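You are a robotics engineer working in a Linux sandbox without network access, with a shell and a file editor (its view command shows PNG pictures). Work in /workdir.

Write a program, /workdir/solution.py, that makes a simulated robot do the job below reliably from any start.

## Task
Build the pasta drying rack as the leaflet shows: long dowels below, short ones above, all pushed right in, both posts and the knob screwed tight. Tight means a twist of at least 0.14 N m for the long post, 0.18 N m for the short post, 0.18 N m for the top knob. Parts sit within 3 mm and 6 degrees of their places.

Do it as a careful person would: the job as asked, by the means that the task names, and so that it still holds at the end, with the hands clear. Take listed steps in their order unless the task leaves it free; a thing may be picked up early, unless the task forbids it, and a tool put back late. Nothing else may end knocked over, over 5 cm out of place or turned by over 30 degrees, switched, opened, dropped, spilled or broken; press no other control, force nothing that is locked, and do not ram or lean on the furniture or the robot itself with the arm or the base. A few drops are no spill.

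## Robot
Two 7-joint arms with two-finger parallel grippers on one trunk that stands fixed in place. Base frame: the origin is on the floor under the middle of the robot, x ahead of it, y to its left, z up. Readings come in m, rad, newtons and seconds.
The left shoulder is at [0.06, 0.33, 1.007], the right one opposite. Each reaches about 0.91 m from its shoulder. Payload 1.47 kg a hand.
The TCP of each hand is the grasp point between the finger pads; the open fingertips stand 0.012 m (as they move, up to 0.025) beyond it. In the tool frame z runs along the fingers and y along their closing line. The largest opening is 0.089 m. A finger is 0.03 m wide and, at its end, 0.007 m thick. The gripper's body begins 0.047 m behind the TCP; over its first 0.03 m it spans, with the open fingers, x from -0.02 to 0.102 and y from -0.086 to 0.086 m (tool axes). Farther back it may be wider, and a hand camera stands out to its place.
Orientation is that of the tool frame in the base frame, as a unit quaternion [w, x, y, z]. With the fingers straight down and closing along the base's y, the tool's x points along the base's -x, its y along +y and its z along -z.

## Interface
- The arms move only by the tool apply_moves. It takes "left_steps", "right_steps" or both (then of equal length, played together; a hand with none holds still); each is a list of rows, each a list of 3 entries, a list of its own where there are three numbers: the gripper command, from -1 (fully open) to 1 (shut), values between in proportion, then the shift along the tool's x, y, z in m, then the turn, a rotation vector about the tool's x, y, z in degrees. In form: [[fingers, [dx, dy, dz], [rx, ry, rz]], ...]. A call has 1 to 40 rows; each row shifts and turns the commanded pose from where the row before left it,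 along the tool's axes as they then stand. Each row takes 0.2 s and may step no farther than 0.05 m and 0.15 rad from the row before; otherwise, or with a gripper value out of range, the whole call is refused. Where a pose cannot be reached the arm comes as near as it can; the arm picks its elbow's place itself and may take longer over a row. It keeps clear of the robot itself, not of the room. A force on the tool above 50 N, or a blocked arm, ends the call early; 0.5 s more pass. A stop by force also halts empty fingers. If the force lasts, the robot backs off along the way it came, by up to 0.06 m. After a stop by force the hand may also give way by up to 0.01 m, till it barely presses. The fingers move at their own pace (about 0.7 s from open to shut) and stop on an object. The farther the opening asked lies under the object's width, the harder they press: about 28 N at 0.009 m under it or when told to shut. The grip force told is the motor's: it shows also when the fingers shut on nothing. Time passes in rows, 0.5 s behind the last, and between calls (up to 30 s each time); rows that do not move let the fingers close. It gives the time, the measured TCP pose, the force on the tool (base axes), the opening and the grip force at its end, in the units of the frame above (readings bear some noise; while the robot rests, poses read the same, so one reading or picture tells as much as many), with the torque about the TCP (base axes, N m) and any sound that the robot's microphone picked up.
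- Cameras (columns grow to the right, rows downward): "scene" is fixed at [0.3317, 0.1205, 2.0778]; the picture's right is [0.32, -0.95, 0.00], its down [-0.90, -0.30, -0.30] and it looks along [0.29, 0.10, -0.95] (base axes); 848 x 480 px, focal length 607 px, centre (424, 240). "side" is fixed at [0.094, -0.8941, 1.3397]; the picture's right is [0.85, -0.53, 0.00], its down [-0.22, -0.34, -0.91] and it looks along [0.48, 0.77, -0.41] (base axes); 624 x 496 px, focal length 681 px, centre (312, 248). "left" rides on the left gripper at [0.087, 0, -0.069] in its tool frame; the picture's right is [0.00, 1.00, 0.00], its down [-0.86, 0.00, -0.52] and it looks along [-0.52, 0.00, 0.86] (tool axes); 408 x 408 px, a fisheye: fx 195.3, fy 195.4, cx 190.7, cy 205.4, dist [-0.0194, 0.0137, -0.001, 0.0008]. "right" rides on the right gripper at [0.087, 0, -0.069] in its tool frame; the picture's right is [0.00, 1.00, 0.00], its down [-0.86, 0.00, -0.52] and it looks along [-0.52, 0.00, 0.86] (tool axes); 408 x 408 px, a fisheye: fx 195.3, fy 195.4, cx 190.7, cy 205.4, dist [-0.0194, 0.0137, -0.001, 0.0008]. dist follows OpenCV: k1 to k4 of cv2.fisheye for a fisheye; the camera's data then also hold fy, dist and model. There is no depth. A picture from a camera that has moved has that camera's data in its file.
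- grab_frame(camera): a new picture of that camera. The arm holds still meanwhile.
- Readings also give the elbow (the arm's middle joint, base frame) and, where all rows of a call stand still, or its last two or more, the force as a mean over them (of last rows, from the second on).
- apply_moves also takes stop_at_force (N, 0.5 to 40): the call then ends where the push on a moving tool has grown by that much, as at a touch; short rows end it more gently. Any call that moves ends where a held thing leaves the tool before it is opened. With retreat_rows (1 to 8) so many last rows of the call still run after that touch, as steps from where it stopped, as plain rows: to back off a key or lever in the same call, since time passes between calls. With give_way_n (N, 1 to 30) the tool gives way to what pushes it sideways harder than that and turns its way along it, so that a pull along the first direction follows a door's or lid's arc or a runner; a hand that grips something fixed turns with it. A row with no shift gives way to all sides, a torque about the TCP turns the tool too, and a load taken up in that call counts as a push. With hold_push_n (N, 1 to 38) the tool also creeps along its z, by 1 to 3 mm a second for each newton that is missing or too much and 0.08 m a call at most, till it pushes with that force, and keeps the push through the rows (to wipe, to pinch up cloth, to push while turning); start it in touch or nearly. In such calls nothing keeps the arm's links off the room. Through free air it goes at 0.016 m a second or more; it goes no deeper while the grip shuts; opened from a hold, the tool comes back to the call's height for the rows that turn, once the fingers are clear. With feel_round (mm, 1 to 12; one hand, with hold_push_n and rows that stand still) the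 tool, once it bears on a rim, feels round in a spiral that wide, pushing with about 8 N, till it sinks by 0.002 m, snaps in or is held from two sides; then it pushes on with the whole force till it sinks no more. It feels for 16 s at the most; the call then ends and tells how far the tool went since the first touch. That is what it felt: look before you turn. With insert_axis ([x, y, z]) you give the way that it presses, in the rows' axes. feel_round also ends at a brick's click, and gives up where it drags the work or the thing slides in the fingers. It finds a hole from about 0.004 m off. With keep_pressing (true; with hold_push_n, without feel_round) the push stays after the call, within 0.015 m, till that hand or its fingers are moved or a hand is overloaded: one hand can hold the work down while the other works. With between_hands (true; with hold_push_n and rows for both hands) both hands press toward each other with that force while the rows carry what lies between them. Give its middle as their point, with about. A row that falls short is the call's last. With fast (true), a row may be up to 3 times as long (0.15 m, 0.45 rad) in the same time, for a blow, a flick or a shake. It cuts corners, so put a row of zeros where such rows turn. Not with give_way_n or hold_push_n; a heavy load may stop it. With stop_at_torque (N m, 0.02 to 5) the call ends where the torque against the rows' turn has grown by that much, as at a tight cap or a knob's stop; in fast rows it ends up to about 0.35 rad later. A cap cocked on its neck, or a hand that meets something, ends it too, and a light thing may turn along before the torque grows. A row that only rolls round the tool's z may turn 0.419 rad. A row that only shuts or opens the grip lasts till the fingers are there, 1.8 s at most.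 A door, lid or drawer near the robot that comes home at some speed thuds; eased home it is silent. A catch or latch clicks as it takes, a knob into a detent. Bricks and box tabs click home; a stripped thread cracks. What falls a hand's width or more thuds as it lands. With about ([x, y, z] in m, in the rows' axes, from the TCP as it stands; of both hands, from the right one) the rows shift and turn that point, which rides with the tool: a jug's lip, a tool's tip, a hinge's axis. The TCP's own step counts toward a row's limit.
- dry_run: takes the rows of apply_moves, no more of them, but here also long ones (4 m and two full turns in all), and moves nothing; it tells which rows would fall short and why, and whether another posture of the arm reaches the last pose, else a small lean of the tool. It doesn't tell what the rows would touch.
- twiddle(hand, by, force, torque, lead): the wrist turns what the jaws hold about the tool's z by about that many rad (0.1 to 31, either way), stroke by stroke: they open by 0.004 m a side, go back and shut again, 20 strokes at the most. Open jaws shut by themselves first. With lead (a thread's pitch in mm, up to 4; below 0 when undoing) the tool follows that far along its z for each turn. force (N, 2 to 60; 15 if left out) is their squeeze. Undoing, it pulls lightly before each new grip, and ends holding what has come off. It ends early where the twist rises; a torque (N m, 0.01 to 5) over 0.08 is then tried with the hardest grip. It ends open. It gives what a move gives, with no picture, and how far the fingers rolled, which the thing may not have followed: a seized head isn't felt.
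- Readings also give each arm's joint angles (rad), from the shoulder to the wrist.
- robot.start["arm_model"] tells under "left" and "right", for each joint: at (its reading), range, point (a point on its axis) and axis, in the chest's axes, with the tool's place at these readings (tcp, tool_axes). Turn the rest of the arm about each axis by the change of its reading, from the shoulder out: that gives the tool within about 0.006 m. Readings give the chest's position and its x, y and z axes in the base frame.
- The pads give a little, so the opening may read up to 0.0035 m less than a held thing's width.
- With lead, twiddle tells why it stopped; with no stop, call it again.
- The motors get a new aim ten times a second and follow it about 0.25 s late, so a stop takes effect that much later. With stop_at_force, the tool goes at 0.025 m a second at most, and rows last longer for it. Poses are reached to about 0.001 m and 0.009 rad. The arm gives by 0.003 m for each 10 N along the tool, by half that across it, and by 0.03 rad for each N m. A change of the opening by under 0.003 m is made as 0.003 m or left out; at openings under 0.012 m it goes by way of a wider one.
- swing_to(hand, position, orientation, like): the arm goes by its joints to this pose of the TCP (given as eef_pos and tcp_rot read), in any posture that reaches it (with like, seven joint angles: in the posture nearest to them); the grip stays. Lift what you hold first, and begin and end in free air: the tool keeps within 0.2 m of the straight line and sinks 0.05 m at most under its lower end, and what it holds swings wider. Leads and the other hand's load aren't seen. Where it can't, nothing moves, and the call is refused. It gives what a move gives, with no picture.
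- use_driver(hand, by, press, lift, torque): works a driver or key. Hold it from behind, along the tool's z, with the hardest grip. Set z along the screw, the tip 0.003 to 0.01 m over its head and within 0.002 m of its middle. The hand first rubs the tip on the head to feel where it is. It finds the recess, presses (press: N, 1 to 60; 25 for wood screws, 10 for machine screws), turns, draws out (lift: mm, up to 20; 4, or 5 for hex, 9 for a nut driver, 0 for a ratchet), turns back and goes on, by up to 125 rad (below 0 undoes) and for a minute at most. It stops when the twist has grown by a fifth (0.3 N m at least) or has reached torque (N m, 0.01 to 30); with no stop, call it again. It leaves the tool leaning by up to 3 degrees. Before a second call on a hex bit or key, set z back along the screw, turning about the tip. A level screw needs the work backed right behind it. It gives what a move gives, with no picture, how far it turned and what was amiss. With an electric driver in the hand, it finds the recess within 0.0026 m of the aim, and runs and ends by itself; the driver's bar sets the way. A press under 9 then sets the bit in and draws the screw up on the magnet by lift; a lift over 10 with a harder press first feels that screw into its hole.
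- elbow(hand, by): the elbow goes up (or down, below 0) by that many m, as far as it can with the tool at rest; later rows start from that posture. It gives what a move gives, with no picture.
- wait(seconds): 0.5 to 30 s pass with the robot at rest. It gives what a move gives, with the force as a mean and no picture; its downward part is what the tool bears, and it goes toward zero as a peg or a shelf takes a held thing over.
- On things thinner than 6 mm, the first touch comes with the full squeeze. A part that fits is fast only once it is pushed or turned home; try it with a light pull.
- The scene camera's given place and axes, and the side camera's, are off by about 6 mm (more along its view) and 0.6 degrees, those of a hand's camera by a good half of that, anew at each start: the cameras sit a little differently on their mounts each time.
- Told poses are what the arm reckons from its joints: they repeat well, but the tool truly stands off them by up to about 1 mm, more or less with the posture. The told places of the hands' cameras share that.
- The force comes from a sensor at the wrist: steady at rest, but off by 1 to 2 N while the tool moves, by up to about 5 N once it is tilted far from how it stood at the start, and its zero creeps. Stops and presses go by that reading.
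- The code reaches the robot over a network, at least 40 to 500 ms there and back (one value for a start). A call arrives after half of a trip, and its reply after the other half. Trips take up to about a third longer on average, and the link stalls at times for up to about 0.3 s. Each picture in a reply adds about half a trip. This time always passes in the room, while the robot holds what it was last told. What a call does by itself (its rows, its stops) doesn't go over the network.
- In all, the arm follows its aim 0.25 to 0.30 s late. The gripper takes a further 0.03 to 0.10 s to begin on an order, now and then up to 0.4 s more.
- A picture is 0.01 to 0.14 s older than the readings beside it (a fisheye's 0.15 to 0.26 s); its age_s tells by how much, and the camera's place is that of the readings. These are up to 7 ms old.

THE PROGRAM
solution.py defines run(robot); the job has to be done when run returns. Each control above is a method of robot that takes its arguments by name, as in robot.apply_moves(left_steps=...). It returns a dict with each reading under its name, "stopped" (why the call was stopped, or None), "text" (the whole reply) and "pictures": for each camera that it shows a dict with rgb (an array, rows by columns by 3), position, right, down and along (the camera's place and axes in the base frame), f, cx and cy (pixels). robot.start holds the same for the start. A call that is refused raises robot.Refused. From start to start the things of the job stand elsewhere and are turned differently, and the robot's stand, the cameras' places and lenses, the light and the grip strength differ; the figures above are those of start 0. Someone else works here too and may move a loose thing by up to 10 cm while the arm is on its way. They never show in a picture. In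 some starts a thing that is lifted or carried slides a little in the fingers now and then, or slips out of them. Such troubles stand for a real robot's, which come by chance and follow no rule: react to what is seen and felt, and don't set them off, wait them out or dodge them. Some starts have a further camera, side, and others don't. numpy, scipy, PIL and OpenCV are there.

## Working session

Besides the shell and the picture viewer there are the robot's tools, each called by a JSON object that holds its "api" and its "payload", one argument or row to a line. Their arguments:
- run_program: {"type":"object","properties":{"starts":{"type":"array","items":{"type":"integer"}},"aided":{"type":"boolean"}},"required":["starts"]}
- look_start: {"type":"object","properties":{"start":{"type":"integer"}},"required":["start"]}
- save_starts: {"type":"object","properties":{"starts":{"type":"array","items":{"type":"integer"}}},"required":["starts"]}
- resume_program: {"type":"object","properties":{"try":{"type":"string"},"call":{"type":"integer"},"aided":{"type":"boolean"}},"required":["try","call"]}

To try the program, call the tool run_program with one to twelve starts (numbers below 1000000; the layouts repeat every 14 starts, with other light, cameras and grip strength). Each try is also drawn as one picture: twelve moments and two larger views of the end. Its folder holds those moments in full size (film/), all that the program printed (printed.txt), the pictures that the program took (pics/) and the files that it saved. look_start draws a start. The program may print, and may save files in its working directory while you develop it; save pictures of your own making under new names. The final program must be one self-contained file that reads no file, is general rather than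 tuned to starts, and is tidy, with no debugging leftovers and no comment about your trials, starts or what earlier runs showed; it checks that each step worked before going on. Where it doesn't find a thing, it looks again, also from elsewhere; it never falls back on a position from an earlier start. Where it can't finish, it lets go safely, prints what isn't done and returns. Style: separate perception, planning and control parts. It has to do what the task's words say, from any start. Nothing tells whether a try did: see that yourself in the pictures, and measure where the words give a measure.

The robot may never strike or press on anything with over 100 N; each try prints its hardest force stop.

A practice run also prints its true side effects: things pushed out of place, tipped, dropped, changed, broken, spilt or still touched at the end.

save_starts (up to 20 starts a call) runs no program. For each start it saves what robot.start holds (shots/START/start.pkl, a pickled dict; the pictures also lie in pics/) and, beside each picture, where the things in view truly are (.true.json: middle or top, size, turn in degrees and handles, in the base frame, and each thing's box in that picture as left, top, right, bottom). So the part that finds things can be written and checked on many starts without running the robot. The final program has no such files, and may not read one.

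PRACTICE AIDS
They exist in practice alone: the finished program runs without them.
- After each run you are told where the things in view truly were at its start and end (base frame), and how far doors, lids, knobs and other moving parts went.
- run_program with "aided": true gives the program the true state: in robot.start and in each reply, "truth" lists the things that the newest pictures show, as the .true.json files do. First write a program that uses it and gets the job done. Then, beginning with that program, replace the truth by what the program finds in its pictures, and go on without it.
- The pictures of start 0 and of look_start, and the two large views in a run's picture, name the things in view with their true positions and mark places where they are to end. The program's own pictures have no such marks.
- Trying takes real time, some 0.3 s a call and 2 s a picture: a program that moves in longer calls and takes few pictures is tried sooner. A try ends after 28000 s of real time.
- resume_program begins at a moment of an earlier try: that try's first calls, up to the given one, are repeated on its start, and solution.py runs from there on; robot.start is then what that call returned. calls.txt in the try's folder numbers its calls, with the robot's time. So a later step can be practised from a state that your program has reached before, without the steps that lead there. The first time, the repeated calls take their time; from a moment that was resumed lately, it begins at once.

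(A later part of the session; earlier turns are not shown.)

```bash
cd /workdir; cat dev/src/30_plan.py dev/src/40_control.py
```

```text
# ---------------------------------------------------------------- planning

WORK_X = 0.595      # the rack is built this far ahead, where a hand can also point straight down at it
PITCH = 45.0
FACING = 94         # degrees to the side of its hand, at which a dowel goes in
PALM_PITCH = 82     # of the hand that pushes on a dowel's end
HOLDER_ANGLE = 55   # degrees between a dowel's hole and the heading of the hand that holds the hub
WRIST_RANGE = 155   # degrees to either side, for screwing
RELAY = 0.2         # the flaw of a grasp after which the part has to be laid down and taken again


def tool_axes(heading, pitch=PITCH):
    """Tool axes with the fingers tipped by pitch from straight down toward the heading, camera uppermost."""
    return turn('z', heading) @ turn('y', -pitch) @ np.diag([1.0, -1.0, -1.0])


def pose_at(point, heading, pitch=PITCH):
    """The pose that has the middle of the pads at a point."""
    axes = tool_axes(heading, pitch)
    return point - axes @ PAD, axes


def holding_pose(centre, heading):
    """The pose that holds a hub a little above its middle, so that the fingers pass between its dowels."""
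    return pose_at(centre + 0.002 * bearing(heading) + 0.004 * UP, heading)


def resting_pose(held, patch, heading):
    """The pose in which a held part stands or lies on a patch of the table."""
    axes = tool_axes(heading, min((pitch_for(held) + 10) % (180 if held.kind.lies else 90) - 10, 70))
    height = held.kind.radius if held.out_of(0, axes).lying else held.kind.middle
    return patch + UP * height - axes @ held.centre, axes


def sways(direction):
    """Ways to lean a dowel that jams in its hole, each with its size in degrees. Most are toward the robot,
    the way in which a hard push rolls the hub between the holder's fingers."""
    for aside, up in ((0, 0), (2.5, 0), (5, 0), (1, 1.5), (1, -1.5), (-2, 0), (7.5, 0), (4, 3), (4, -3), (0, 0)):
        vector = aside * np.sign(direction) * UP + up * bearing(direction - 90)
        yield np.hypot(aside, up), rotation_matrix(np.radians(vector))


def went_home(way, force):
    """Whether a push took a dowel through the whole tight stretch of its hole, and ended on something hard."""
    way, force = np.array(way), np.array(force)
    sliding = force[way < way[-1] - 0.0015].max(initial=0)
    return way[-1] - way[np.argmax(force > 5)] > FIT_LENGTH - 0.0015 and force[-1] > max(sliding + 4, 22)


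def pitch_for(held):
    """The pitch at which a held dowel lies level, or any other held part stands upright.
    It is below zero for a part that was taken lying: the camera is then on the hand's underside."""
    x, _, z = held.axis
    return np.degrees(np.arctan2(z, x) if held.kind.lies else np.arctan2(x, -z))


def handy(held):
    """Whether a part sits in the fingers so that it can be fitted."""
    if held.kind.lies:
        return 35 < pitch_for(held) < 70 and (held.place - PAD) @ held.axis + held.kind.top > 0.04
    return 20 < pitch_for(held) < 72 or -60 < pitch_for(held) < -30


def clearance(place, axes, opening, obstacles):
    """How near the hand comes to the obstacles on its way straight down to a pose."""
    camera = np.array(list(product((0.06, 0.1), (-0.03, 0, 0.03), (-0.07,))))
    wrist = np.array(list(product((-0.05, 0, 0.05), (-0.05, 0, 0.05), np.arange(-0.3, -0.14, 0.03))))
    points = place + np.concatenate(gripper_boxes(opening) + [camera, wrist]) @ axes.T
    points = points + np.arange(0, 0.28, 0.014)[:, None, None] * UP
    return min([obstacle.distance(points).min() for obstacle in obstacles], default=1.0)


class Grasp:
    """A way to take a loose part. A lying part may be taken with a skew: the fingers then turn it as they shut."""

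    def __init__(self, hand, kind, heading, pitch=PITCH, skew=0.0, aside=0.0, flaw=0.0):
        self.hand, self.heading, self.pitch, self.skew = hand, heading + skew, pitch, skew
        self.along = kind.grip + aside
        self.opening = min(kind.opening + 0.0008 * abs(skew), 0.085)
        self.flaw = flaw + 0.0005 * abs(skew)       # counts like so much less room round the fingers

    def pose(self, part):
        heading = self.heading + part.lying * wrap(angle_of(part.axis) + self.skew - self.heading, 180)
        return pose_at(part.place + part.axis * self.along, heading, self.pitch)


def grasps(hand, part, flaw=0.0, bias=0):
    """Ways for a hand to take a part. Those after which it cannot be fitted only serve to lay it down better."""
    kind, outward = part.kind, angle_of(part.place - hand.chain.shoulder)
    if not part.lying:
        for aside in range(-90, 91, 15):
            cocked = max(abs(bearing(outward + aside + 90) @ part.axis) - 0.05, 0)
            awkward = 1e-4 * abs(aside - bias) + 3e-4 * max(abs(aside) - 45, 0)
            yield Grasp(hand, kind, outward + aside, flaw=flaw + awkward + 0.2 * cocked)
        return
    for sense, skew in product((1, -1), (0, 20, -20, 40, -40)):
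        heading, slope = angle_of(sense * part.axis), np.degrees(np.arcsin(sense * part.axis[2]))
        awkward = 1e-4 * abs(wrap(heading - outward))
        if sense < 0 or not kind.stub:
            yield Grasp(hand, kind, heading, PITCH + min(slope, 12), skew, flaw=flaw + awkward)
        for share, pitch in product((0, 0.35, -0.35), (PITCH, 15)):
            yield Grasp(hand, kind, heading, pitch, skew, kind.middle - kind.grip + share * kind.length,
                        flaw + RELAY + awkward + 0.03 * abs(share))


def best_grasp(ways, part, loose, rack):
    """Of the ways that are in reach and keep off the rack, the one with the most room; or None."""
    def room(grasp, obstacles):
        return clearance(*grasp.pose(part), grasp.opening, obstacles)

    near = [other for other in loose if np.linalg.norm(other.centre - part.centre) < 0.2]
    best, merit = None, -1.0
    for grasp in sorted(ways, key=lambda each: each.flaw):
        if 0.03 - grasp.flaw < merit:
            break
        rack_room = room(grasp, rack.things[1:])
        score = min(room(grasp, near), rack_room, 0.03) - grasp.flaw
        if score > merit and rack_room > 0.004 and grasp.hand.chain.gets_down_to(*grasp.pose(part)):
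            best, merit = grasp, score
    return best


def survey_poses(hub, side):
    """Poses over a hub in its tray, from which a hand camera sees the parts from many sides."""
    over = np.array([WORK_X - 0.02, hub.place[1] - side * 0.05, hub.place[2] + 0.22])
    poses = [(over, tool_axes(heading, 0)) for heading in (-100, 100, 0)]
    for offset, heading in (((0.06, 0.07 * side, 0), -55 * side), ((0.04, -0.07 * side, 0), 15 * side),
                            ((0.14, 0, 0.02), -15 * side)):
        poses.append((over + offset, tool_axes(heading)))
    return poses


class Chain:
    """Kinematics of one arm, and routes for it in joint space."""
    REST = np.array([0.0, 0.3, 0.0, 1.6, 0.0, 0.6, 0.0])
    STIFF = np.array([0.6, 0.5, 0.8, 0.1, 0.7, 0.2, 0.15])
    LONGEST_LEG = 1.1

    def __init__(self, start, side):
        model = start['arm_model'][side]
        axes, chest = np.array(start['chest axes']).T, np.array(start['chest position'])
        self.zero, self.limits = np.array(model['at']), np.array(model['range'])
        self.points = np.array(model['point']) @ axes.T + chest
        self.axes = np.array(model['axis']) @ axes.T
        self.axes /= np.linalg.norm(self.axes, axis=1)[:, None]
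        self.tcp = axes @ np.array(model['tcp']) + chest
        self.tool = Rotation.from_matrix(axes @ np.array(model['tool_axes']).T).as_matrix()
        self.shoulder = self.points[1]

    def forward(self, joints):
        """The TCP, the tool axes, and a point and a direction of every joint."""
        frame, shift, points, axes = np.eye(3), np.zeros(3), [], []
        for point, axis, angle in zip(self.points, self.axes, joints - self.zero):
            points.append(frame @ point + shift)
            axes.append(frame @ axis)
            step = rotation_matrix(axis * angle)
            shift = shift + frame @ (point - step @ point)
            frame = frame @ step
        return frame @ self.tcp + shift, frame @ self.tool, np.array(points), np.array(axes)

    def solve(self, place, axes, seed, rest=None):
        """Joints for a pose, leaning toward rest, and the distance by which they miss it."""
        joints = np.array(seed, float)
        rest = joints.copy() if rest is None else rest
        for left in range(70, 0, -1):
            tcp, tool, points, joint_axes = self.forward(joints)
            error = np.r_[place - tcp, 0.3 * rotation_vector(axes @ tool.T)]
            jacobian = np.vstack([np.cross(joint_axes, tcp - points).T, 0.3 * joint_axes.T])
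            step = jacobian.T @ np.linalg.solve(jacobian @ jacobian.T + 1e-4 * np.eye(6), error)
            if left > 12:
                swivel = np.linalg.svd(jacobian)[2][-1]
                step += 0.4 * swivel * (swivel @ (self.STIFF * (rest - joints)))
            step *= min(1.0, 0.3 / (np.abs(step).max() + 1e-9))
            joints = np.clip(joints + step, self.limits[:, 0] + 0.03, self.limits[:, 1] - 0.03)
        return joints, float(np.linalg.norm(error))

    def posture(self, place, axes):
        """The usual posture for a pose, or None if the pose is out of reach."""
        joints, miss = self.solve(place, axes, self.REST, self.REST)
        return joints if miss < 0.001 else None

    def gets_down_to(self, place, axes):
        """Whether a pose is in reach, and the way to it from above."""
        return all(self.posture(place + UP * rise, axes) is not None for rise in (0, 0.16))

    def route(self, first, last, splits=4):
        """Postures from first to last, in legs that are short and keep near the straight line."""
        begin, end = self.forward(first)[0], self.forward(last)[0]
        middle = (first + last) / 2
        place, axes = self.forward(middle)[:2]
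        straight = np.linalg.norm(place - (begin + end) / 2) < 0.04 and place[2] > min(begin[2], end[2]) - 0.015
        if splits == 0 or (straight and np.abs(last - first).max() < self.LONGEST_LEG):
            return [last]
        middle = self.solve((begin + end) / 2, axes, middle)[0]
        return self.route(first, middle, splits - 1) + self.route(middle, last, splits - 1)


# ---------------------------------------------------------------- control

def only_lost_touch(stopped):
    """Whether a call ended only because something left a hand's fingers. The grip is checked by its width."""
    return stopped is not None and 'left the tool' in stopped


class Body:
    """The robot with its newest readings."""

    def __init__(self, robot):
        self.robot = robot
        self.readings = robot.start
        self.hands = {side: Hand(self, side) for side in ('left', 'right')}

    def call(self, control, **arguments):
        """Tells why the call ended early, if it did."""
        reply = getattr(self.robot, control)(**arguments)
        if 'left_eef_pos' in reply:
            self.readings = reply
        return reply['stopped'] or ('out of reach' if 'out of reach' in reply['text'] else None)

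    def picture(self, camera):
        """Pictures lag behind the readings, so the arms come to rest first."""
        self.call('wait', seconds=0.5)
        return self.robot.grab_frame(camera=camera)['pictures'][camera]

    def step_both(self, aims):
        """Takes both hands to their aims together, given as {hand: (place, axes)}. Tells why they were stopped."""
        count = max(len(hand.line_to(*aim)) for hand, aim in aims.items())
        rows = {hand.side + '_steps': hand.rows_between([hand.aim] + hand.line_to(*aim, count=count))
                for hand, aim in aims.items()}
        stopped = self.call('apply_moves', **rows)
        for hand, aim in aims.items():
            hand.aim = hand.pose if stopped else aim
        return stopped


class Hand:
    """One arm with its gripper. It keeps track of the commanded pose, from which all rows start."""
    WIDEST = 0.089

    def __init__(self, body, side):
        self.body, self.side = body, side
        self.sign = 1 if side == 'left' else -1
        self.chain = Chain(body.robot.start, side)
        self.aim = self.pose
        self.anchor = None  # the pose in which the fingers last shut
        self.tare = np.zeros(3)     # what the force sensor last read in free air
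        self.held = None    # the loose part between the pads, in the tool frame
        self.fingers = 1.0 if self.reading('finger_force') > 5 else self.command_for(self.width)

    def reading(self, name):
        return np.array(self.body.readings[f'{self.side}_{name}'], float)

    @property
    def pose(self):
        w, x, y, z = self.reading('tcp_rot')
        return self.reading('eef_pos'), Rotation.from_quat([x, y, z, w]).as_matrix()

    @property
    def place(self):
        return self.reading('eef_pos')

    @property
    def width(self):
        return float(self.reading('grip_width'))

    @property
    def joints(self):
        return self.reading('joint angles')

    @property
    def wrist(self):
        """The last joint's angle in degrees, counted in the sense in which a screw goes in."""
        return np.degrees(self.joints[6]) * np.sign(self.chain.axes[6] @ self.chain.tool[:, 2])

    @property
    def force(self):
        return self.reading('contact_force') - self.tare

    @property
    def torque(self):
        return self.reading('ft_torque')

    @property
    def load(self):
        return self.held.out_of(*self.pose)

    def grips(self, width, excess=0.002):
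        return self.fingers > 0.99 and -0.004 < self.width - width < excess

    @property
    def loaded(self):
        """Whether the part that was taken is still there, if only askew."""
        return self.held is not None and self.grips(2 * self.held.kind.radius, 0.008)

    def check_grip(self):
        if not self.loaded:
            name, self.held = self.held.kind.name, None
            raise Trouble(f'the {name} has slipped out of the fingers')

    def command_for(self, opening):
        return float(np.clip(1 - 2 * opening / self.WIDEST, -1, 1))

    def rows_between(self, poses):
        rows = []
        for (place, axes), (next_place, next_axes) in zip(poses, poses[1:]):
            rows.append([self.fingers, (axes.T @ (next_place - place)).tolist(),
                         np.degrees(rotation_vector(axes.T @ next_axes)).tolist()])
        return rows

    def line_to(self, place, axes, step=0.04, count=None):
        begin, begin_axes = self.aim
        vector = rotation_vector(begin_axes.T @ axes)
        count = count or int(max(np.linalg.norm(place - begin) / step, np.linalg.norm(vector) / 0.13)) + 1
        return [(begin + (place - begin) * t, begin_axes @ rotation_matrix(vector * t))
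                for t in np.linspace(0, 1, count + 1)[1:]]

    def follow(self, poses, **options):
        """Goes through the poses, one row each. Tells why it was stopped, if it was."""
        for first in range(0, len(poses), 40):
            part = poses[first:first + 40]
            rows = self.rows_between([self.aim] + part)
            stopped = self.body.call('apply_moves', **{self.side + '_steps': rows}, **options)
            self.aim = self.pose if stopped else part[-1]
            if stopped:
                return stopped
        return None

    def move(self, place, axes=None, step=0.04, **options):
        axes = self.aim[1] if axes is None else axes
        stopped = self.follow(self.line_to(place, axes, step), **options)
        return self.follow(self.line_to(place, axes, step), **options) if only_lost_touch(stopped) else stopped

    def shift(self, offset, **options):
        return self.move(self.aim[0] + offset, **options)

    def roll(self, degrees, sink=0.0, **options):
        """Turns about the tool's z, and sinks along it early in the turn."""
        (place, axes), count = self.aim, int(abs(degrees) / 20) + 1
        return self.follow([(place + axes[:, 2] * sink * min(1, 3 * i / count), axes @ turn('z', degrees * i / count))
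                            for i in range(1, count + 1)], **options)

    def corrected(self, place, axes, gain=1.0):
        """The aim that makes up for the way in which the arm stands off the pose."""
        now, now_axes = self.pose
        lag = rotation_matrix(0.7 * gain * rotation_vector(axes @ now_axes.T))
        return self.aim[0] + gain * (place - now), lag @ self.aim[1]

    def settle(self, place, axes, point=PAD):
        """Goes to a pose in free air, so that a point that rides with the tool is as exact as the arm can have it."""
        self.move(place, axes)
        for _ in range(2):
            if np.linalg.norm(self.place - place + (self.pose[1] - axes) @ point) > 0.0005:
                self.move(*self.corrected(place, axes, 0.8))
        if np.linalg.norm(self.place - place) > 0.003:
            raise Trouble(f'the {self.side} arm does not get to {np.round(place, 3)}')
        self.tare = self.reading('contact_force')

    def rest(self, rows=1):
        self.follow([self.aim] * rows)

    def open(self, opening):
        self.fingers = self.command_for(opening)
        self.rest()

    def close(self):
        self.fingers = 1.0
        self.rest()
        self.anchor = self.pose

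    def swing(self, joints, splits=2):
        """One leg of a route. If the robot refuses it, it goes in halves, and at last in a straight line."""
        aim = self.chain.forward(joints)[:2]
        x, y, z, w = Rotation.from_matrix(aim[1]).as_quat()
        try:
            stopped = self.body.call('swing_to', hand=self.side, position=aim[0].tolist(),
                                     orientation=[w, x, y, z], like=joints.tolist())
        except self.body.robot.Refused:
            if splits == 0:
                return self.move(*aim)
            return self.swing((self.joints + joints) / 2, splits - 1) or self.swing(joints, splits - 1)
        self.aim = self.pose if stopped else aim
        return stopped

    def travel(self, place, axes, opening=None):
        """Goes by the joints to the usual posture for a pose."""
        posture = self.chain.posture(place, axes)
        if posture is None:
            raise Trouble(f'{np.round(place, 3)} is out of reach of the {self.side} arm')
        for joints in self.chain.route(self.joints, posture):
            stopped = self.swing(joints)
            if only_lost_touch(stopped):
                stopped = self.swing(joints)
            if stopped:
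                raise Trouble(f'the {self.side} arm was stopped on its way: {stopped}')
        if opening is not None and abs(opening - self.width) > 0.003:
            self.open(opening)


class Squeeze:
    """Two hands close in on each other in short steps. The holder stays at its anchor, though both arms give;
    the other hand keeps in line with a pose, giving a little to the side. Notes the way gone and the force after each step."""

    def __init__(self, hand, holder, place, axes, out):
        """out points from the holder to the other hand."""
        self.hand, self.holder, self.axes, self.out = hand, holder, axes, out
        self.begin = place + out * ((self.reached - place) @ out)
        self.way, self.force = [0.0], [0.0]
        self.steady = 26    # N, above which the holder only holds still

    @property
    def yielded(self):
        return self.holder.place - self.holder.anchor[0]

    @property
    def reached(self):
        """Where the hand would be if the holder were right at its anchor."""
        return self.hand.place - self.yielded

    def step(self, push, lean=np.eye(3)):
        """One step toward a push in N, leaning about the holder's pads. Tells whether another may follow."""
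        hand, holder, (anchor, anchor_axes) = self.hand, self.holder, self.holder.anchor
        stride = np.clip(0.0006 * (push - self.force[-1]), -0.002, 0.004)
        place, axes = swung((self.begin - self.out * (self.way[-1] + stride), self.axes), anchor + anchor_axes @ PAD, lean)
        place = place + 0.0004 * (hand.force - self.out * (hand.force @ self.out))
        if self.force[-1] < self.steady:
            aims = {hand: hand.corrected(place, axes), holder: holder.corrected(anchor + self.out * stride, anchor_axes)}
        else:
            aims = {hand: hand.corrected(place + self.yielded - self.out * stride, axes)}
        stopped = hand.body.step_both(aims)
        self.way.append((self.begin - self.reached) @ self.out)
        self.force.append(hand.force @ self.out)
        if stopped and holder in aims and 'blocked' in stopped:
            self.steady, stopped = -np.inf, None
        return len(self.way) < 45 and (not stopped or only_lost_touch(stopped))

    def till_stalled(self, push, lean, farthest):
        """Goes on till the whole push makes no more way. Tells whether it ended so."""
        while self.step(push, lean) and self.way[-1] < farthest:
            if self.force[-1] > push - 3 and self.way[-1] - self.way[-2] < 0.0006:
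                return True
        return False

    def ease_off(self):
        hand, holder, end = self.hand, self.holder, self.begin - self.out * self.way[-1]
        hand.body.step_both({hand: (end, self.axes), holder: holder.anchor})
        end = end + self.out * ((self.reached - end) @ self.out)
        hand.body.step_both({hand: hand.corrected(end, self.axes, 0.8), holder: holder.corrected(*holder.anchor, 0.8)})
```

```bash
cd /workdir; sed -n '1,350p' dev/src/50_job.py
```

```text
# ---------------------------------------------------------------- the job

class Job:
    """The steps of the leaflet. Each raises Trouble if it does not work, and may then be tried again."""

    def __init__(self, robot):
        self.body = Body(robot)
        self.eyes = Eyes(self.body)
        self.hands = {hand.sign: hand for hand in self.body.hands.values()}
        self.loose = []
        self.rack = None
        self.spot = None
        self.scene = None
        self.tries = 0

    def steps(self):
        steps = [('find the parts', self.take_stock), ('draw the foot near', self.draw_foot)]
        for post, dowel in ((LONG_POST, LONG_DOWEL), (SHORT_POST, SHORT_DOWEL)):
            steps += [(f'set the {post.name} on', self.mount, post), (f'screw the {post.name} tight', self.tighten),
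                      (f'slide a hub onto the {post.name}', self.mount, HUB, dowel),
                      ('turn a hole of that hub to the side', self.aim_hub)]
            for number in range(1, 5):
                steps += [(f'push {dowel.name} {number} in', self.fit_dowel, number), ('turn the hub on', self.turn_on)]
        return steps + [('stagger the tiers', self.stagger), ('set the top knob on', self.mount, KNOB),
                        ('screw the top knob tight', self.tighten), ('take the hands away', self.stand_back)]

    # -- getting about

    @property
    def cruise(self):
        """A height for the TCP at which the fingers pass over the loose parts and the rack."""
        return max(self.eyes.table + 0.2, self.rack.top + 0.04 if self.rack else 0.0)

    def rise(self, hand, z=0.0):
        z = max(z, self.cruise)
        if hand.aim[0][2] < z - 0.005:
            hand.move(at_height(hand.aim[0], z))

    def park(self, hand):
        """An empty hand waits beside the robot, a loaded one over its tray."""
        if hand.held is None:
            place, axes = np.array([0.36, hand.sign * 0.48, self.eyes.table + 0.34]), tool_axes(0, 20)
        else:
            place, axes = at_height(self.spot + [0.08, hand.sign * 0.28, 0], self.cruise + 0.03), tool_axes(0)
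        if np.linalg.norm(hand.place - place) > 0.01:
            hand.travel(place, axes)

    def withdraw(self, hand):
        """Lets go of what is fixed and gets out of the way. A loose part is kept."""
        hand.move(*hand.pose)
        if not hand.loaded:
            hand.held = None
            if hand.fingers > 0.99:
                hand.open(hand.width + 0.02)
        self.rise(hand, self.cruise + (max(hand.place[2] - hand.load.place[2], 0) if hand.held else 0.0))
        self.park(hand)

    def stand_back(self):
        for hand in self.hands.values():
            self.withdraw(hand)

    def get_ready(self):
        """Before a step is tried again, the hands get clear. Before any step, the rack has to be at its spot."""
        moved = self.rack and self.rack.drawn and np.linalg.norm((self.rack.place - self.spot)[:2]) > 0.022
        if self.tries or moved:
            self.stand_back()
        if moved:
            self.draw_rack()

    def side_of(self, part):
        return 1 if part.place[1] > self.spot[1] else -1

    # -- finding

    def lookouts(self):
        """Views of the table: by the scene camera first, then by the hands' cameras from several places."""
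        self.stand_back()
        self.scene = self.eyes.look('scene')
        if self.rack is None:
            self.eyes.find_table(self.scene)
        yield self.scene
        for side, (x, y, heading) in product(self.hands, ((0.52, 0.45, 0), (0.72, 0.25, -15), (0.52, 0.12, -25))):
            hand = self.hands[side]
            self.park(self.hands[-side])
            hand.travel(*pose_at(np.array([x, y * side, self.cruise + 0.03]), heading * side), opening=0.004)
            yield self.eyes.look(hand.side)

    def take_stock(self):
        """Finds the foot and the hubs; each hand's camera then looks at the tray round one hub from many sides."""
        eyes, feet, hubs = self.eyes, [], []
        for view in self.lookouts():
            feet = feet or eyes.as_laid_out(view, FOOT)
            hubs += eyes.as_laid_out(view.without(hubs), HUB)
            if feet and len(hubs) >= 2:
                break
        else:
            raise Trouble('the foot and the hubs are not to be seen')
        foot, heights, shifts, seen = feet[0], [], [], []
        for side, hub in zip((-1, 1), sorted(hubs[:2], key=lambda each: each.place[1])):
            hand, views = self.hands[side], []
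            self.park(self.hands[-side])
            for pose in survey_poses(hub, side):
                hand.travel(*pose, opening=0.004)
                views.append(eyes.look(hand.side))
            parts, table = eyes.calibrate(hand.side, views, foot, hub)
            heights.append(table)
            shifts += [part.place - guess.place for part in parts for guess in (foot, hub) if guess.kind is part.kind]
            seen += parts
        eyes.table = np.mean(heights)
        shift = at_height(np.median(shifts, axis=0) if shifts else 0 * UP, 0)
        eyes.mounts['scene'][:3] += shift @ self.scene.told_axes
        self.rack = Rack(Thing(FOOT, at_height(foot.place + shift, eyes.table)))
        self.spot = eyes.work_spot(self.scene, self.rack.parts[0])
        self.loose = [part for part in seen if part.kind is not FOOT]
        for kind in (LONG_DOWEL, SHORT_DOWEL):
            self.loose += eyes.as_laid_out(self.scene, kind)[:KIT[kind]]

    def missing(self, kind):
        known = self.rack.things + self.loose + [hand.held for hand in self.hands.values() if hand.held]
        return sum(thing.kind is kind for thing in known) < KIT[kind]

    def alike(self, kind):
        """The known things that could be taken for a part of a kind."""
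        return [thing for thing in self.rack.things + self.loose if thing.kind.wood == kind.wood]

    def find_again(self, kind):
        """Looks all over the table for a part that has fallen or has been moved."""
        wrong = []
        for view in self.lookouts():
            for guess in self.eyes.strays(view.without(self.alike(kind)), kind, self.eyes.within_reach)[:3]:
                if all(separation(guess, other) > 0.03 for other in wrong):
                    part = self.inspect(guess)
                    if part is not None:
                        self.loose.append(part)
                        return
                    wrong.append(guess)

    def inspect(self, guess):
        """Looks at what seems to be a stray part from three sides. Gives the part, or None."""
        hand = self.hands[self.side_of(guess)]
        heading, views = angle_of(guess.place - hand.chain.shoulder), []
        self.park(self.hands[-hand.sign])
        for offset in ((-0.13, 0, 0), (-0.04, 0.08, 0), (-0.04, -0.08, 0)):
            pose = pose_at(at_height(guess.centre, self.cruise) + turn('z', heading) @ offset, heading)
            if hand.chain.posture(*pose) is not None:
                hand.travel(*pose, opening=0.004)
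                views.append(self.eyes.look(hand.side).without(self.alike(guess.kind)))
        return self.eyes.pin_down(views, guess) if len(views) > 1 else None

    def way_to_take(self, part, side):
        """The best grasp for a loose part, or None. A dowel has to get into the hand of the given side."""
        first = side if part.kind.lies else self.side_of(part)
        ways = [*grasps(self.hands[first], part, 0.0, (0, 15, -15)[self.tries % 3]),
                *grasps(self.hands[-first], part, RELAY if part.kind.lies else 0.05)]
        return best_grasp(ways, part, [other for other in self.loose if other is not part], self.rack)

    def choose(self, kind, side):
        """A loose part of a kind and the way to take it; of several, the nearest to the rack on the given side."""
        if self.missing(kind):
            self.find_again(kind)
        parts = [part for part in self.loose if part.kind is kind]
        if not parts:
            raise Trouble(f'no {kind.name} is to be seen')
        for part in sorted(parts, key=lambda each: np.linalg.norm(each.place - self.spot - [0, 0.1 * side, 0])):
            grasp = self.way_to_take(part, side)
            if grasp is not None:
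                return part, grasp
        raise Trouble(f'the {kind.name} is out of reach')

    def watch_rack(self, hand, by_stud=False):
        view = self.eyes.look(hand.side)
        self.rack.place = self.eyes.rack_place(view, self.rack, by_stud)
        return view

    # -- the foot

    def draw_foot(self):
        """Takes the foot by its stud and slides it over the table to the work spot."""
        rack, hand = self.rack, self.hands[1 if self.spot[1] > 0 else -1]
        heading, stud = -15 * hand.sign, rack.place[2] + FOOT.grip
        self.park(self.hands[-hand.sign])
        for over in (0.17, 0.04):
            for _ in range(3):
                before = rack.at(stud + over)
                if over > 0.1:
                    hand.travel(*pose_at(before - 0.03 * bearing(heading), heading), opening=FOOT.opening)
                else:
                    hand.move(*pose_at(before, heading))
                self.watch_rack(hand)
                if np.linalg.norm(rack.at(before[2]) - before) < 0.015:
                    break
        place, axes = pose_at(rack.at(stud), heading)
        hand.settle(place + UP * 0.016, axes)
        if hand.move(place - UP * 0.004, step=0.003, stop_at_force=3) is None:
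            raise Trouble('the fingers do not touch the foot')
        rise = hand.place[2] - TOUCH_HEIGHT - self.eyes.table
        hand.settle(at_height(place, hand.place[2] + 0.002), axes)
        hand.close()
        if not hand.grips(0.008):
            raise Trouble('the fingers have missed the stud')
        if abs(rise) < 0.005:
            self.eyes.set_table(self.eyes.table + rise)
            rack.place[2] = self.eyes.table
            for part in self.loose:
                part.place[2] = self.eyes.table + part.kind.in_tray
        drag = at_height(self.spot - rack.place, 0)
        place = hand.place + drag
        hand.move(place, step=0.015)
        hand.move(*hand.corrected(place, axes))
        hand.move(*hand.pose)
        rack.place += drag
        hand.open(FOOT.opening)
        self.rise(hand)
        self.watch_rack(hand)
        if np.linalg.norm((rack.place - self.spot)[:2]) > 0.015:
            raise Trouble('the foot has not come along')
        rack.drawn = True

    def draw_rack(self):
        """Slides the rack back to its spot. It leans a little before it slides, so the hand goes too far and back."""
        rack, hand = self.rack, self.hands[1 if self.rack.place[1] > 0 else -1]
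        if rack.handle.kind is FOOT:
            return self.draw_foot()
        heading = -30 * hand.sign
        if rack.handle.kind is HUB and rack.tiers[-1].spokes:
            heading += wrap(rack.tiers[-1].spokes[0] + 45 - heading, 90)
        self.grip_rack(hand, heading)
        drag = at_height(self.spot - rack.place, 0)
        hand.shift(drag + 0.01 * unit(drag), step=0.01)
        hand.shift(-0.008 * unit(drag))
        hand.move(*hand.pose)
        rack.place += drag
        hand.open(0.08)
        self.rise(hand)
        self.watch_rack(hand)
        self.park(hand)
        if len(rack.tiers) == 2 and len(rack.tiers[-1].spokes) == 4:
            self.stagger()
        elif rack.handle.kind is HUB and rack.tiers[-1].spokes:
            self.find_spoke(self.hands[rack.tiers[-1].side])

    # -- picking up

    def fetch(self, kind, side):
        """Gives a hand that holds a part so that it can be fitted; for a dowel, the hand of the given side."""
        for _ in range(4):
            for hand in self.hands.values():
                if hand.held is not None:
                    hand.check_grip()
                    if handy(hand.held) and hand.grips(2 * kind.radius) and (hand.sign == side or not kind.lies):
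                        return hand
                    self.lay_down(hand, side or hand.sign)
            self.pick_up(kind, side)
        raise Trouble(f'the {kind.name} cannot be taken in a useful way')

    def pick_up(self, kind, side):
        """Looks at the part twice on the way down, as it may be moved meanwhile."""
        for _ in range(4):
            part, grasp = self.choose(kind, side)
            hand = grasp.hand
            self.park(self.hands[-hand.sign])
            self.rise(hand)
            place, axes = grasp.pose(part)
            hover = max(self.cruise, part.top + 0.09)
            hand.travel(at_height(place, hover), axes, grasp.opening)
            if self.spy(hand, part) < 0.04:
                place, axes = grasp.pose(part)
                hand.move(at_height(place, part.top + 0.055), axes)
                if self.spy(hand, part) < 0.01:
                    break
                self.rise(hand)
        else:
            raise Trouble(f'the {kind.name} does not stay in one place')
        self.loose = [other for other in self.loose if other.kind is not kind or separation(other, part) > 0.008]
        place, axes = grasp.pose(part)
        hand.settle(at_height(place, part.top + 0.045), axes)
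        if hand.move(place, step=0.005, stop_at_force=8) or hand.force[2] > 2.5:
            if hand.place[2] - place[2] > 0.011:
                raise Trouble(f'the fingers have met something beside the {kind.name}')
            place[2] = hand.place[2] + 0.0015
        hand.settle(place, axes)
        if part.lying and not kind.stub:
            part = part.toward(axes[:, 0] * (1 if kind.lies else -1))
        held = part.into(*hand.pose)
        hand.close()
        if not hand.grips(2 * kind.radius, 0.008):
            raise Trouble(f'the fingers have missed the {kind.name}')
        axis = unit(held.axis * [1, 0, 1])
        hand.held = Thing(kind, (held.place + held.axis * grasp.along) * [1, 0, 1] - axis * grasp.along, axis)
        hand.shift(UP * 0.03, step=0.015)
        self.rise(hand, hover)
        hand.check_grip()

    def lay_down(self, hand, side):
        """Puts what a hand holds on a bare patch to one side of the rack, where it can be taken in a useful way."""
        held, rack = hand.held, self.rack
        for patch, heading in self.eyes.bare_patches(self.scene, self.spot + [0.05, 0.2 * side, 0]):
            place, axes = resting_pose(held, patch, heading)
            if (rack.parts[0].distance(patch) > 0.09 and hand.chain.gets_down_to(place, axes)
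                    and clearance(place, axes, 0.06, rack.things + self.loose) > 0.01):
                grasp = self.way_to_take(held.out_of(place, axes), side)
                if grasp is not None and grasp.flaw < RELAY:
                    break
        else:
            raise Trouble(f'there is no room to put the {held.kind.name} down')
        self.park(self.hands[-hand.sign])
        self.rise(hand)
        hand.travel(at_height(place, self.cruise), axes)
        hand.settle(place + UP * 0.05, axes)
        hand.move(place - UP * 0.015, step=0.005, stop_at_force=4)
        hand.move(*hand.pose)
        hand.open(2 * held.kind.radius + 0.02)
        hand.held = None
        self.rise(hand)

    def spy(self, hand, part):
        """Looks at a loose part and notes where it is. Tells how far that is from where it was."""
        view = self.eyes.look(hand.side).without(self.rack.things[part.kind.wood == 'light':])
        found = self.eyes.track(view, part)
        if found is None:
            self.loose.remove(part)
            raise Trouble(f'the {part.kind.name} is not where it was')
        moved = np.linalg.norm(found.centre - part.centre)
        part.place, part.axis = found.place, found.axis
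        return moved

    def check_load(self, hand):
        """Looks at the held part and the rack: from above, and from the side with the other hand's camera.
        The second view is moved so that it shows the rack in the same place. Gives the first view."""
        rack, other = self.rack, self.hands[-hand.sign]
        hand.check_grip()
        by_stud = not hand.held.kind.lies
        middle, aside = (hand.load.centre + rack.at(rack.top)) / 2, hand.pose[1][:, 1]
        self.rise(other)
        other.travel(at_height(middle, hand.place[2] + 0.01) - 0.15 * aside * np.sign(aside[0]),
                     tool_axes(40 * hand.sign, 40))
        views = [self.watch_rack(hand, by_stud), self.eyes.look(other.side)]
        views[1].told_place += rack.place - self.eyes.rack_place(views[1], rack, by_stud)
        hand.check_grip()
        alike = [thing for thing in rack.things if thing.kind.lies and hand.held.kind.wood == 'light']
        hand.held = self.eyes.measure_load([view.without(alike) for view in views], hand).into(*hand.pose)
        if not handy(hand.held):
            raise Trouble(f'the {hand.held.kind.name} has slid too far in the fingers')
        return views[0]

    # -- posts, hubs and the knob

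    def mount(self, kind, dowel=None):
```

```bash
cd /workdir; sed -n '351,700p' dev/src/50_job.py
```

```text
        """Sets a part onto the top of the stack. A hub is for the given kind of dowels."""
        rack = self.rack
        side = 1 if sum(self.side_of(part) for part in self.loose if part.kind is dowel) > 0 else -1
        if not (self.missing(kind) and self.is_on_top(kind)):
            hand = self.fetch(kind, side if dowel else 0)
            self.set_on(hand)
            if not self.eyes.on_top(self.eyes.look(self.hands[-hand.sign].side), rack, kind):
                raise Trouble(f'the {kind.name} has not stayed on the rack')
        rack.add(kind)
        if dowel:
            rack.tiers.append(Tier(dowel, side, rack.handle.centre[2]))

    def is_on_top(self, kind):
        """Whether a part that is missing has landed in its place."""
        hand, middle = self.hands[1], self.rack.at(self.rack.rest_for(kind) + kind.middle)
        self.park(self.hands[-1])
        hand.travel(*pose_at(at_height(middle, self.cruise) - 0.17 * bearing(-50), -50), opening=0.08)
        return self.eyes.on_top(self.watch_rack(hand), self.rack, kind)

    def set_on(self, hand):
        """Lowers the held part onto the stud, feeling for it round about if need be, and lets go."""
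        rack, kind = self.rack, hand.held.kind
        inverted, rest = pitch_for(hand.held) < 0, rack.rest_for(kind)
        heading = (-60 if inverted else -40) * hand.sign

        def holding_at(z, offset=0.0):
            axes = tool_axes(heading + 180 * inverted, pitch_for(hand.held))
            return rack.at(z) + offset - axes @ hand.held.place, axes

        place, axes = holding_at(rack.top + 0.04, -(0.05 + kind.radius) * bearing(heading))
        self.rise(hand, place[2] - 0.04)
        hand.travel(place, axes)
        self.check_load(hand)
        if hand.move(*holding_at(rack.top + 0.025), stop_at_force=6):
            raise Trouble(f'the {kind.name} has touched the rack')
        for offset in [0.0] + [0.0025 * bearing(heading + angle) for angle in (0, 180, 60, 240, 120, 300)]:
            hand.settle(*holding_at(rack.top + 0.005, offset), hand.held.place)
            hand.check_grip()
            touched = hand.shift(UP * (rest - rack.top - 0.015), step=0.004, stop_at_force=9) or hand.force[2] > 3
            if hand.load.place[2] < (rack.top + rest) / 2:
                break
            hand.move(hand.place + UP * 0.005)
        else:
            raise Trouble(f'the {kind.name} does not go on')
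        if not touched:
            raise Trouble(f'the {kind.name} finds nothing to rest on')
        hand.move(*hand.pose)
        hand.open(kind.opening + 0.003)
        hand.held = None
        hand.shift(0.03 * UP - 0.05 * bearing(heading))
        self.rise(hand, rest + kind.top + 0.05)

    def tighten(self):
        """Screws the uppermost part down, pressing on it so that the loose foot does not turn along."""
        rack, hand = self.rack, self.hands[1 if self.spot[1] > 0 else -1]
        part = rack.parts[-1]
        kind, z = part.kind, part.place[2] + min(part.kind.profile[-1, 0], part.kind.top - 0.002)
        self.park(self.hands[-hand.sign])
        over = rack.top + 0.032
        hand.travel(rack.at(over), tool_axes(0, 0), kind.opening - 0.008)
        self.watch_rack(hand)
        hand.move(rack.at(over))
        press = -0.01 * UP - 0.003 * bearing(angle_of(rack.place - hand.chain.shoulder))
        turned = 0.0
        for _ in range(kind.turns + 5):
            hand.roll(-WRIST_RANGE - hand.wrist)
            hand.settle(rack.at(z - kind.rests * min(turned / 360 / kind.turns, 1)), hand.aim[1])
            free = hand.torque[2]
            hand.close()
            if not hand.grips(2 * kind.radius):
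                raise Trouble(f'the {kind.name} is not between the fingers')
            hand.shift(press)
            press += 0.0004 * (hand.force - 16 * UP)
            wound = hand.wrist
            stopped = hand.roll(WRIST_RANGE - wound, sink=0.001, stop_at_torque=0.12)
            turned += hand.wrist - wound
            if stopped and self.twist_home(hand, press, free) > kind.torque + 0.06:
                break
            hand.move(*hand.pose)
            hand.open(2 * kind.radius + 0.016)
        else:
            raise Trouble(f'the {kind.name} does not get tight')
        rack.screwed_down()
        hand.move(*hand.pose)
        hand.open(kind.opening - 0.008)
        hand.move(at_height(hand.aim[0], over))
        self.rise(hand)

    @staticmethod
    def twist_home(hand, press, free):
        """Turns on in small steps till the twist is well above what counts as tight. Gives the highest twist."""
        twist = 0.0
        for _ in range(14):
            if twist > 0.35 or hand.wrist > WRIST_RANGE + 8:
                break
            if hand.force[2] < 12:
                hand.shift(press * (1 - hand.force[2] / 16))
            hand.roll(5)
            twist = max(twist, hand.torque[2] - free)
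        return twist

    # -- dowels

    def hole_near(self, hand, view, direction):
        angle = view.hole(self.rack.hub(self.rack.tiers[-1]))
        if angle is None:
            raise Trouble(f'the {hand.side} camera sees no hole in the hub')
        return direction + wrap(angle - direction, 90)

    def swing_round(self, hand, degrees):
        """Carries what the hand grips round the rack's axis. Tells how far it has turned."""
        pose = hand.pose
        hand.follow([swung(pose, self.rack.place, turn('z', angle))
                     for angle in np.linspace(0, degrees, int(abs(degrees) / 5) + 2)[1:]])
        return wrap(angle_of(hand.pose[1][:, 1]) - angle_of(pose[1][:, 1]))

    def grip_rack(self, hand, heading):
        """Takes the rack by its uppermost hub or post."""
        rack, part = self.rack, self.rack.handle
        height = part.place[2] + part.kind.grip
        hand.travel(*holding_pose(rack.at(rack.top + 0.045), heading), opening=0.08)
        self.watch_rack(hand)
        hand.move(*holding_pose(rack.at(rack.top + 0.045), heading))
        hand.settle(*holding_pose(rack.at(height), heading))
        hand.close()
        if not hand.grips(2 * part.kind.radius):
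            raise Trouble(f'the fingers have missed the {part.kind.name}')

    def aim_hub(self):
        """Turns the bare hub till a hole faces the hand that brings the dowels."""
        rack, tier = self.rack, self.rack.tiers[-1]
        hand, direction = self.hands[tier.side], FACING * tier.side
        for allowed in (7, 9, 12):
            hand.travel(*pose_at(rack.at(tier.height + 0.03) + 0.13 * bearing(direction), direction + 180))
            error = self.hole_near(hand, self.watch_rack(hand), direction) - direction
            self.rise(hand, tier.height + 0.09)
            if abs(error) < allowed:
                return
            self.grip_rack(hand, -40 * tier.side + error / 2)
            self.swing_round(hand, -error)
            hand.open(0.08)
            hand.shift(UP * 0.075)
        raise Trouble('the hub does not turn')

    def fit_dowel(self, number):
        """Pushes a dowel in with the grip and, where that slips first, with the palm on its far end."""
        tier = self.rack.tiers[-1]
        hand, holder = self.hands[tier.side], self.hands[-tier.side]
        felt_home = False
        if len(tier.spokes) < number:
            felt_home = self.insert_dowel()
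        else:
            self.find_spoke(hand)
            self.grip_rack(holder, tier.spokes[-1] - HOLDER_ANGLE * tier.side)
            tier.turn(self.swing_round(holder, wrap(FACING * tier.side - tier.spokes[-1])))
            holder.anchor = holder.pose
        hole = tier.spokes[-1]
        for allowed in () if felt_home else (0.0003, 0.0012):
            view, short = self.find_spoke(hand)
            if short < allowed:
                break
            self.push_end(hand, holder, hole, view)
        self.withdraw(holder)
        if self.find_spoke(hand)[1] > 0.002 + 0.0003 * min(self.tries, 3):
            raise Trouble('the dowel does not go home')

    def insert_dowel(self):
        """One hand holds the hub; the other pushes a dowel into the free hole. Tells if it has felt the bottom."""
        rack, tier = self.rack, self.rack.tiers[-1]
        hand, holder = self.fetch(tier.dowel, tier.side), self.hands[-tier.side]
        direction = FACING * tier.side

        def holding_at(gap, across=0.0, up=0.0):
            """The pose that has the dowel in line with the hole, and a gap between its tip and the hub."""
            axes = tool_axes(direction + 180, pitch_for(hand.held))
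            middle = rack.at(tier.height + up) + turn('z', direction) @ [tier.home + HOLE_DEPTH + gap, across, 0]
            return middle - axes @ hand.held.place, axes

        hand.travel(*holding_at(0.04, up=0.04))
        view = self.check_load(hand)
        direction = self.hole_near(hand, view, direction)
        hand.move(*holding_at(0.025))
        direction = self.hole_near(hand, self.watch_rack(hand), direction)
        self.grip_rack(holder, direction - HOLDER_ANGLE * tier.side)
        self.watch_rack(hand)
        out, tip = bearing(direction), hand.held.place + hand.held.axis * tier.dowel.top
        for across, up in 0.0025 * np.array([(0, 0), (0, 1), (0, -1), (1, 0), (-1, 0), (0, 2), (0, -2)]):
            mouth, axes = holding_at(0.0, across, up)
            hand.settle(mouth + 0.005 * out, axes, tip)
            hand.check_grip()
            hand.shift(-0.018 * out, step=0.003, stop_at_force=7)
            if (mouth - hand.place + holder.place - holder.anchor[0]) @ out > 0.0033:
                break
            hand.move(mouth + 0.005 * out)
        else:
            hand.move(mouth + 0.025 * out)
            raise Trouble('the dowel does not find the hole')
        tier.spokes = [direction + 90 * tier.side * behind for behind in range(len(tier.spokes), -1, -1)]
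        hand.held = None
        squeeze = Squeeze(hand, holder, mouth, axes, out)
        way, force = squeeze.way, squeeze.force
        while squeeze.step(30) and force[-1] < 26.5 and way[-1] < HOLE_DEPTH and not went_home(way, force):
            pass
        squeeze.ease_off()
        hand.open(tier.dowel.opening)
        hand.shift(UP * 0.05)
        return went_home(way, force)

    def push_end(self, hand, holder, direction, from_above):
        """Takes the dowel lengthwise between the fingers and pushes on its end with the palm. A dowel that sits loose
        hangs askew and would jam, so it is first lifted in line with the hole; a second view tells how it hangs."""
        rack, tier = self.rack, self.rack.tiers[-1]
        out, axes = bearing(direction), tool_axes(direction + 180, PALM_PITCH)
        hand.shift(0.13 * bearing(direction + 90 * tier.side))
        dowel = self.eyes.newest_dowel([from_above, self.eyes.look(hand.side)], rack)
        hole, short = rack.at(tier.height) + out * (HUB.radius - 0.005), rack.sticks_out(dowel)
        in_line = rack.at(tier.height) + out * (tier.home + tier.dowel.top + short) - axes @ PALM
        sag = rotation_matrix(np.arcsin(dowel.axis[2]) * bearing(direction - 90))
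        hanging = swung((in_line + 0.012 * out, axes), hole, sag)
        hand.travel(hanging[0] + UP * 0.06, hanging[1], opening=tier.dowel.opening + 0.012)
        hand.settle(*hanging)
        if not hand.shift(-0.027 * out, step=0.004, stop_at_force=5) and hand.force @ out < 3:
            raise Trouble('the palm has missed the end of the dowel')
        hand.close()
        if not hand.grips(2 * tier.dowel.radius):
            raise Trouble('the fingers have missed the dowel')
        squeeze = Squeeze(hand, holder, in_line, axes, out)
        for size, lean in sways(direction):
            left = short + 0.0025 - squeeze.way[-1]
            if left > 0 and size < 2 + 800 * left and not squeeze.till_stalled(35 + self.tries, lean, short + 0.005):
                break
        squeeze.ease_off()
        hand.open(tier.dowel.opening)
        hand.shift(0.012 * out)
        hand.shift(UP * 0.055)

    def find_spoke(self, hand):
        """Looks down on the newest dowel and notes its direction. Gives the view, and how far the dowel sticks out."""
        rack, tier = self.rack, self.rack.tiers[-1]
        for _ in range(2):
            angle = tier.spokes[-1]
            over_end = rack.at(tier.height + 0.055) + (tier.home + tier.dowel.top) * bearing(angle)
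            hand.travel(*pose_at(over_end, angle + 180), opening=0.08)
            view = self.watch_rack(hand)
            turned = view.spokes(rack.at(tier.height), tier.dowel.length, [angle])
            if turned is None:
                if view.hole(rack.hub(tier)) is not None:
                    tier.spokes.pop()
                raise Trouble('the dowel does not show in the hub')
            tier.turn(turned)
            if abs(turned) < 6:
                break
        return view, rack.sticks_out(self.eyes.newest_dowel([view], rack))

    def turn_on(self):
        """Turns the hub by its newest dowel: to the next hole, or the full lower tier into its stagger."""
        rack, tier = self.rack, self.rack.tiers[-1]
        hand = self.hands[tier.side]
        target = tier.side * (FACING + 90 if len(tier.spokes) < 4 else 90 + STAGGER * (len(rack.tiers) == 1))
        if self.tries:
            self.find_spoke(hand)
        angle = tier.spokes[-1]
        point = rack.spoke(tier, angle).place
        hand.travel(*pose_at(point + UP * 0.045, angle + 180), opening=tier.dowel.opening)
        hand.settle(*pose_at(point, angle + 180))
        hand.close()
        if not hand.grips(2 * tier.dowel.radius):
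            raise Trouble('the fingers have missed the dowel')
        tier.turn(self.swing_round(hand, wrap(target - angle)))
        hand.open(tier.dowel.opening)
        self.rise(hand, tier.height + 0.07)

    def stagger_error(self, hand):
        """Looks down on both tiers. Gives the degrees by which the upper one is off the middle between the lower dowels."""
        rack, (lower, upper) = self.rack, self.rack.tiers
        angle = upper.handiest()
        hand.travel(*pose_at(rack.at(upper.height + 0.06) + 0.12 * bearing(angle), angle + 180), upper.dowel.opening)
        view = self.watch_rack(hand)
        for tier in (upper, lower):
            turned = view.spokes(rack.at(tier.height), tier.dowel.length, tier.spokes)
            if turned is None:
                raise Trouble(f'the {tier.dowel.name}s do not show')
            tier.turn(turned)
            view = view.without(rack.spoke(tier, each) for each in tier.spokes)
        return wrap(upper.spokes[0] - lower.spokes[0] - STAGGER, 90)

    def stagger(self):
        """Nudges the upper tier round with open fingers, while it still turns freely."""
        tier = self.rack.tiers[-1]
        hand, radius = self.hands[tier.side], tier.home + tier.dowel.top - 0.015
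        play = np.degrees((tier.dowel.opening / 2 - tier.dowel.radius) / (radius - 0.012))

        def astride(angle, up=0.0):
            return pose_at(self.rack.at(tier.height + up) + radius * bearing(angle), angle + 180)

        for nudges in range(4):
            by = KNOB_DRAG - self.stagger_error(hand)
            if abs(by) < 1.5 + 0.5 * nudges:
                return
            angle = tier.handiest()
            hand.travel(*astride(angle, 0.06))
            hand.settle(*astride(angle))
            sweep = by + play * np.sign(by)
            hand.follow([astride(angle + sweep * share) for share in np.linspace(0, 1, int(abs(sweep)) + 8)])
            hand.move(*astride(angle + by))
            tier.turn(by)
            self.rise(hand)
        raise Trouble('the upper tier does not turn')

    # -- when a step fails

    def set_down(self):
        """Takes the hands away, and puts what they still hold on the table."""
        self.stand_back()
        for hand in self.hands.values():
            if hand.held is not None:
                self.lay_down(hand, hand.sign)
                self.park(hand)


def run(robot):
    job = Job(robot)
    steps = job.steps()
    for done, (name, action, *arguments) in enumerate(steps):
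        for job.tries in range(6):
            try:
                job.get_ready()
                action(*arguments)
                break
            except (Trouble, robot.Refused) as trouble:
                print(f'Could not {name}: {trouble}.')
        else:
            print('Giving up. Not done:', '; '.join(step[0] for step in steps[done:]))
            try:
                job.set_down()
            except (Trouble, robot.Refused) as trouble:
                print(f'Could not clear the hands: {trouble}.')
            return
    print('The rack is built.')
```

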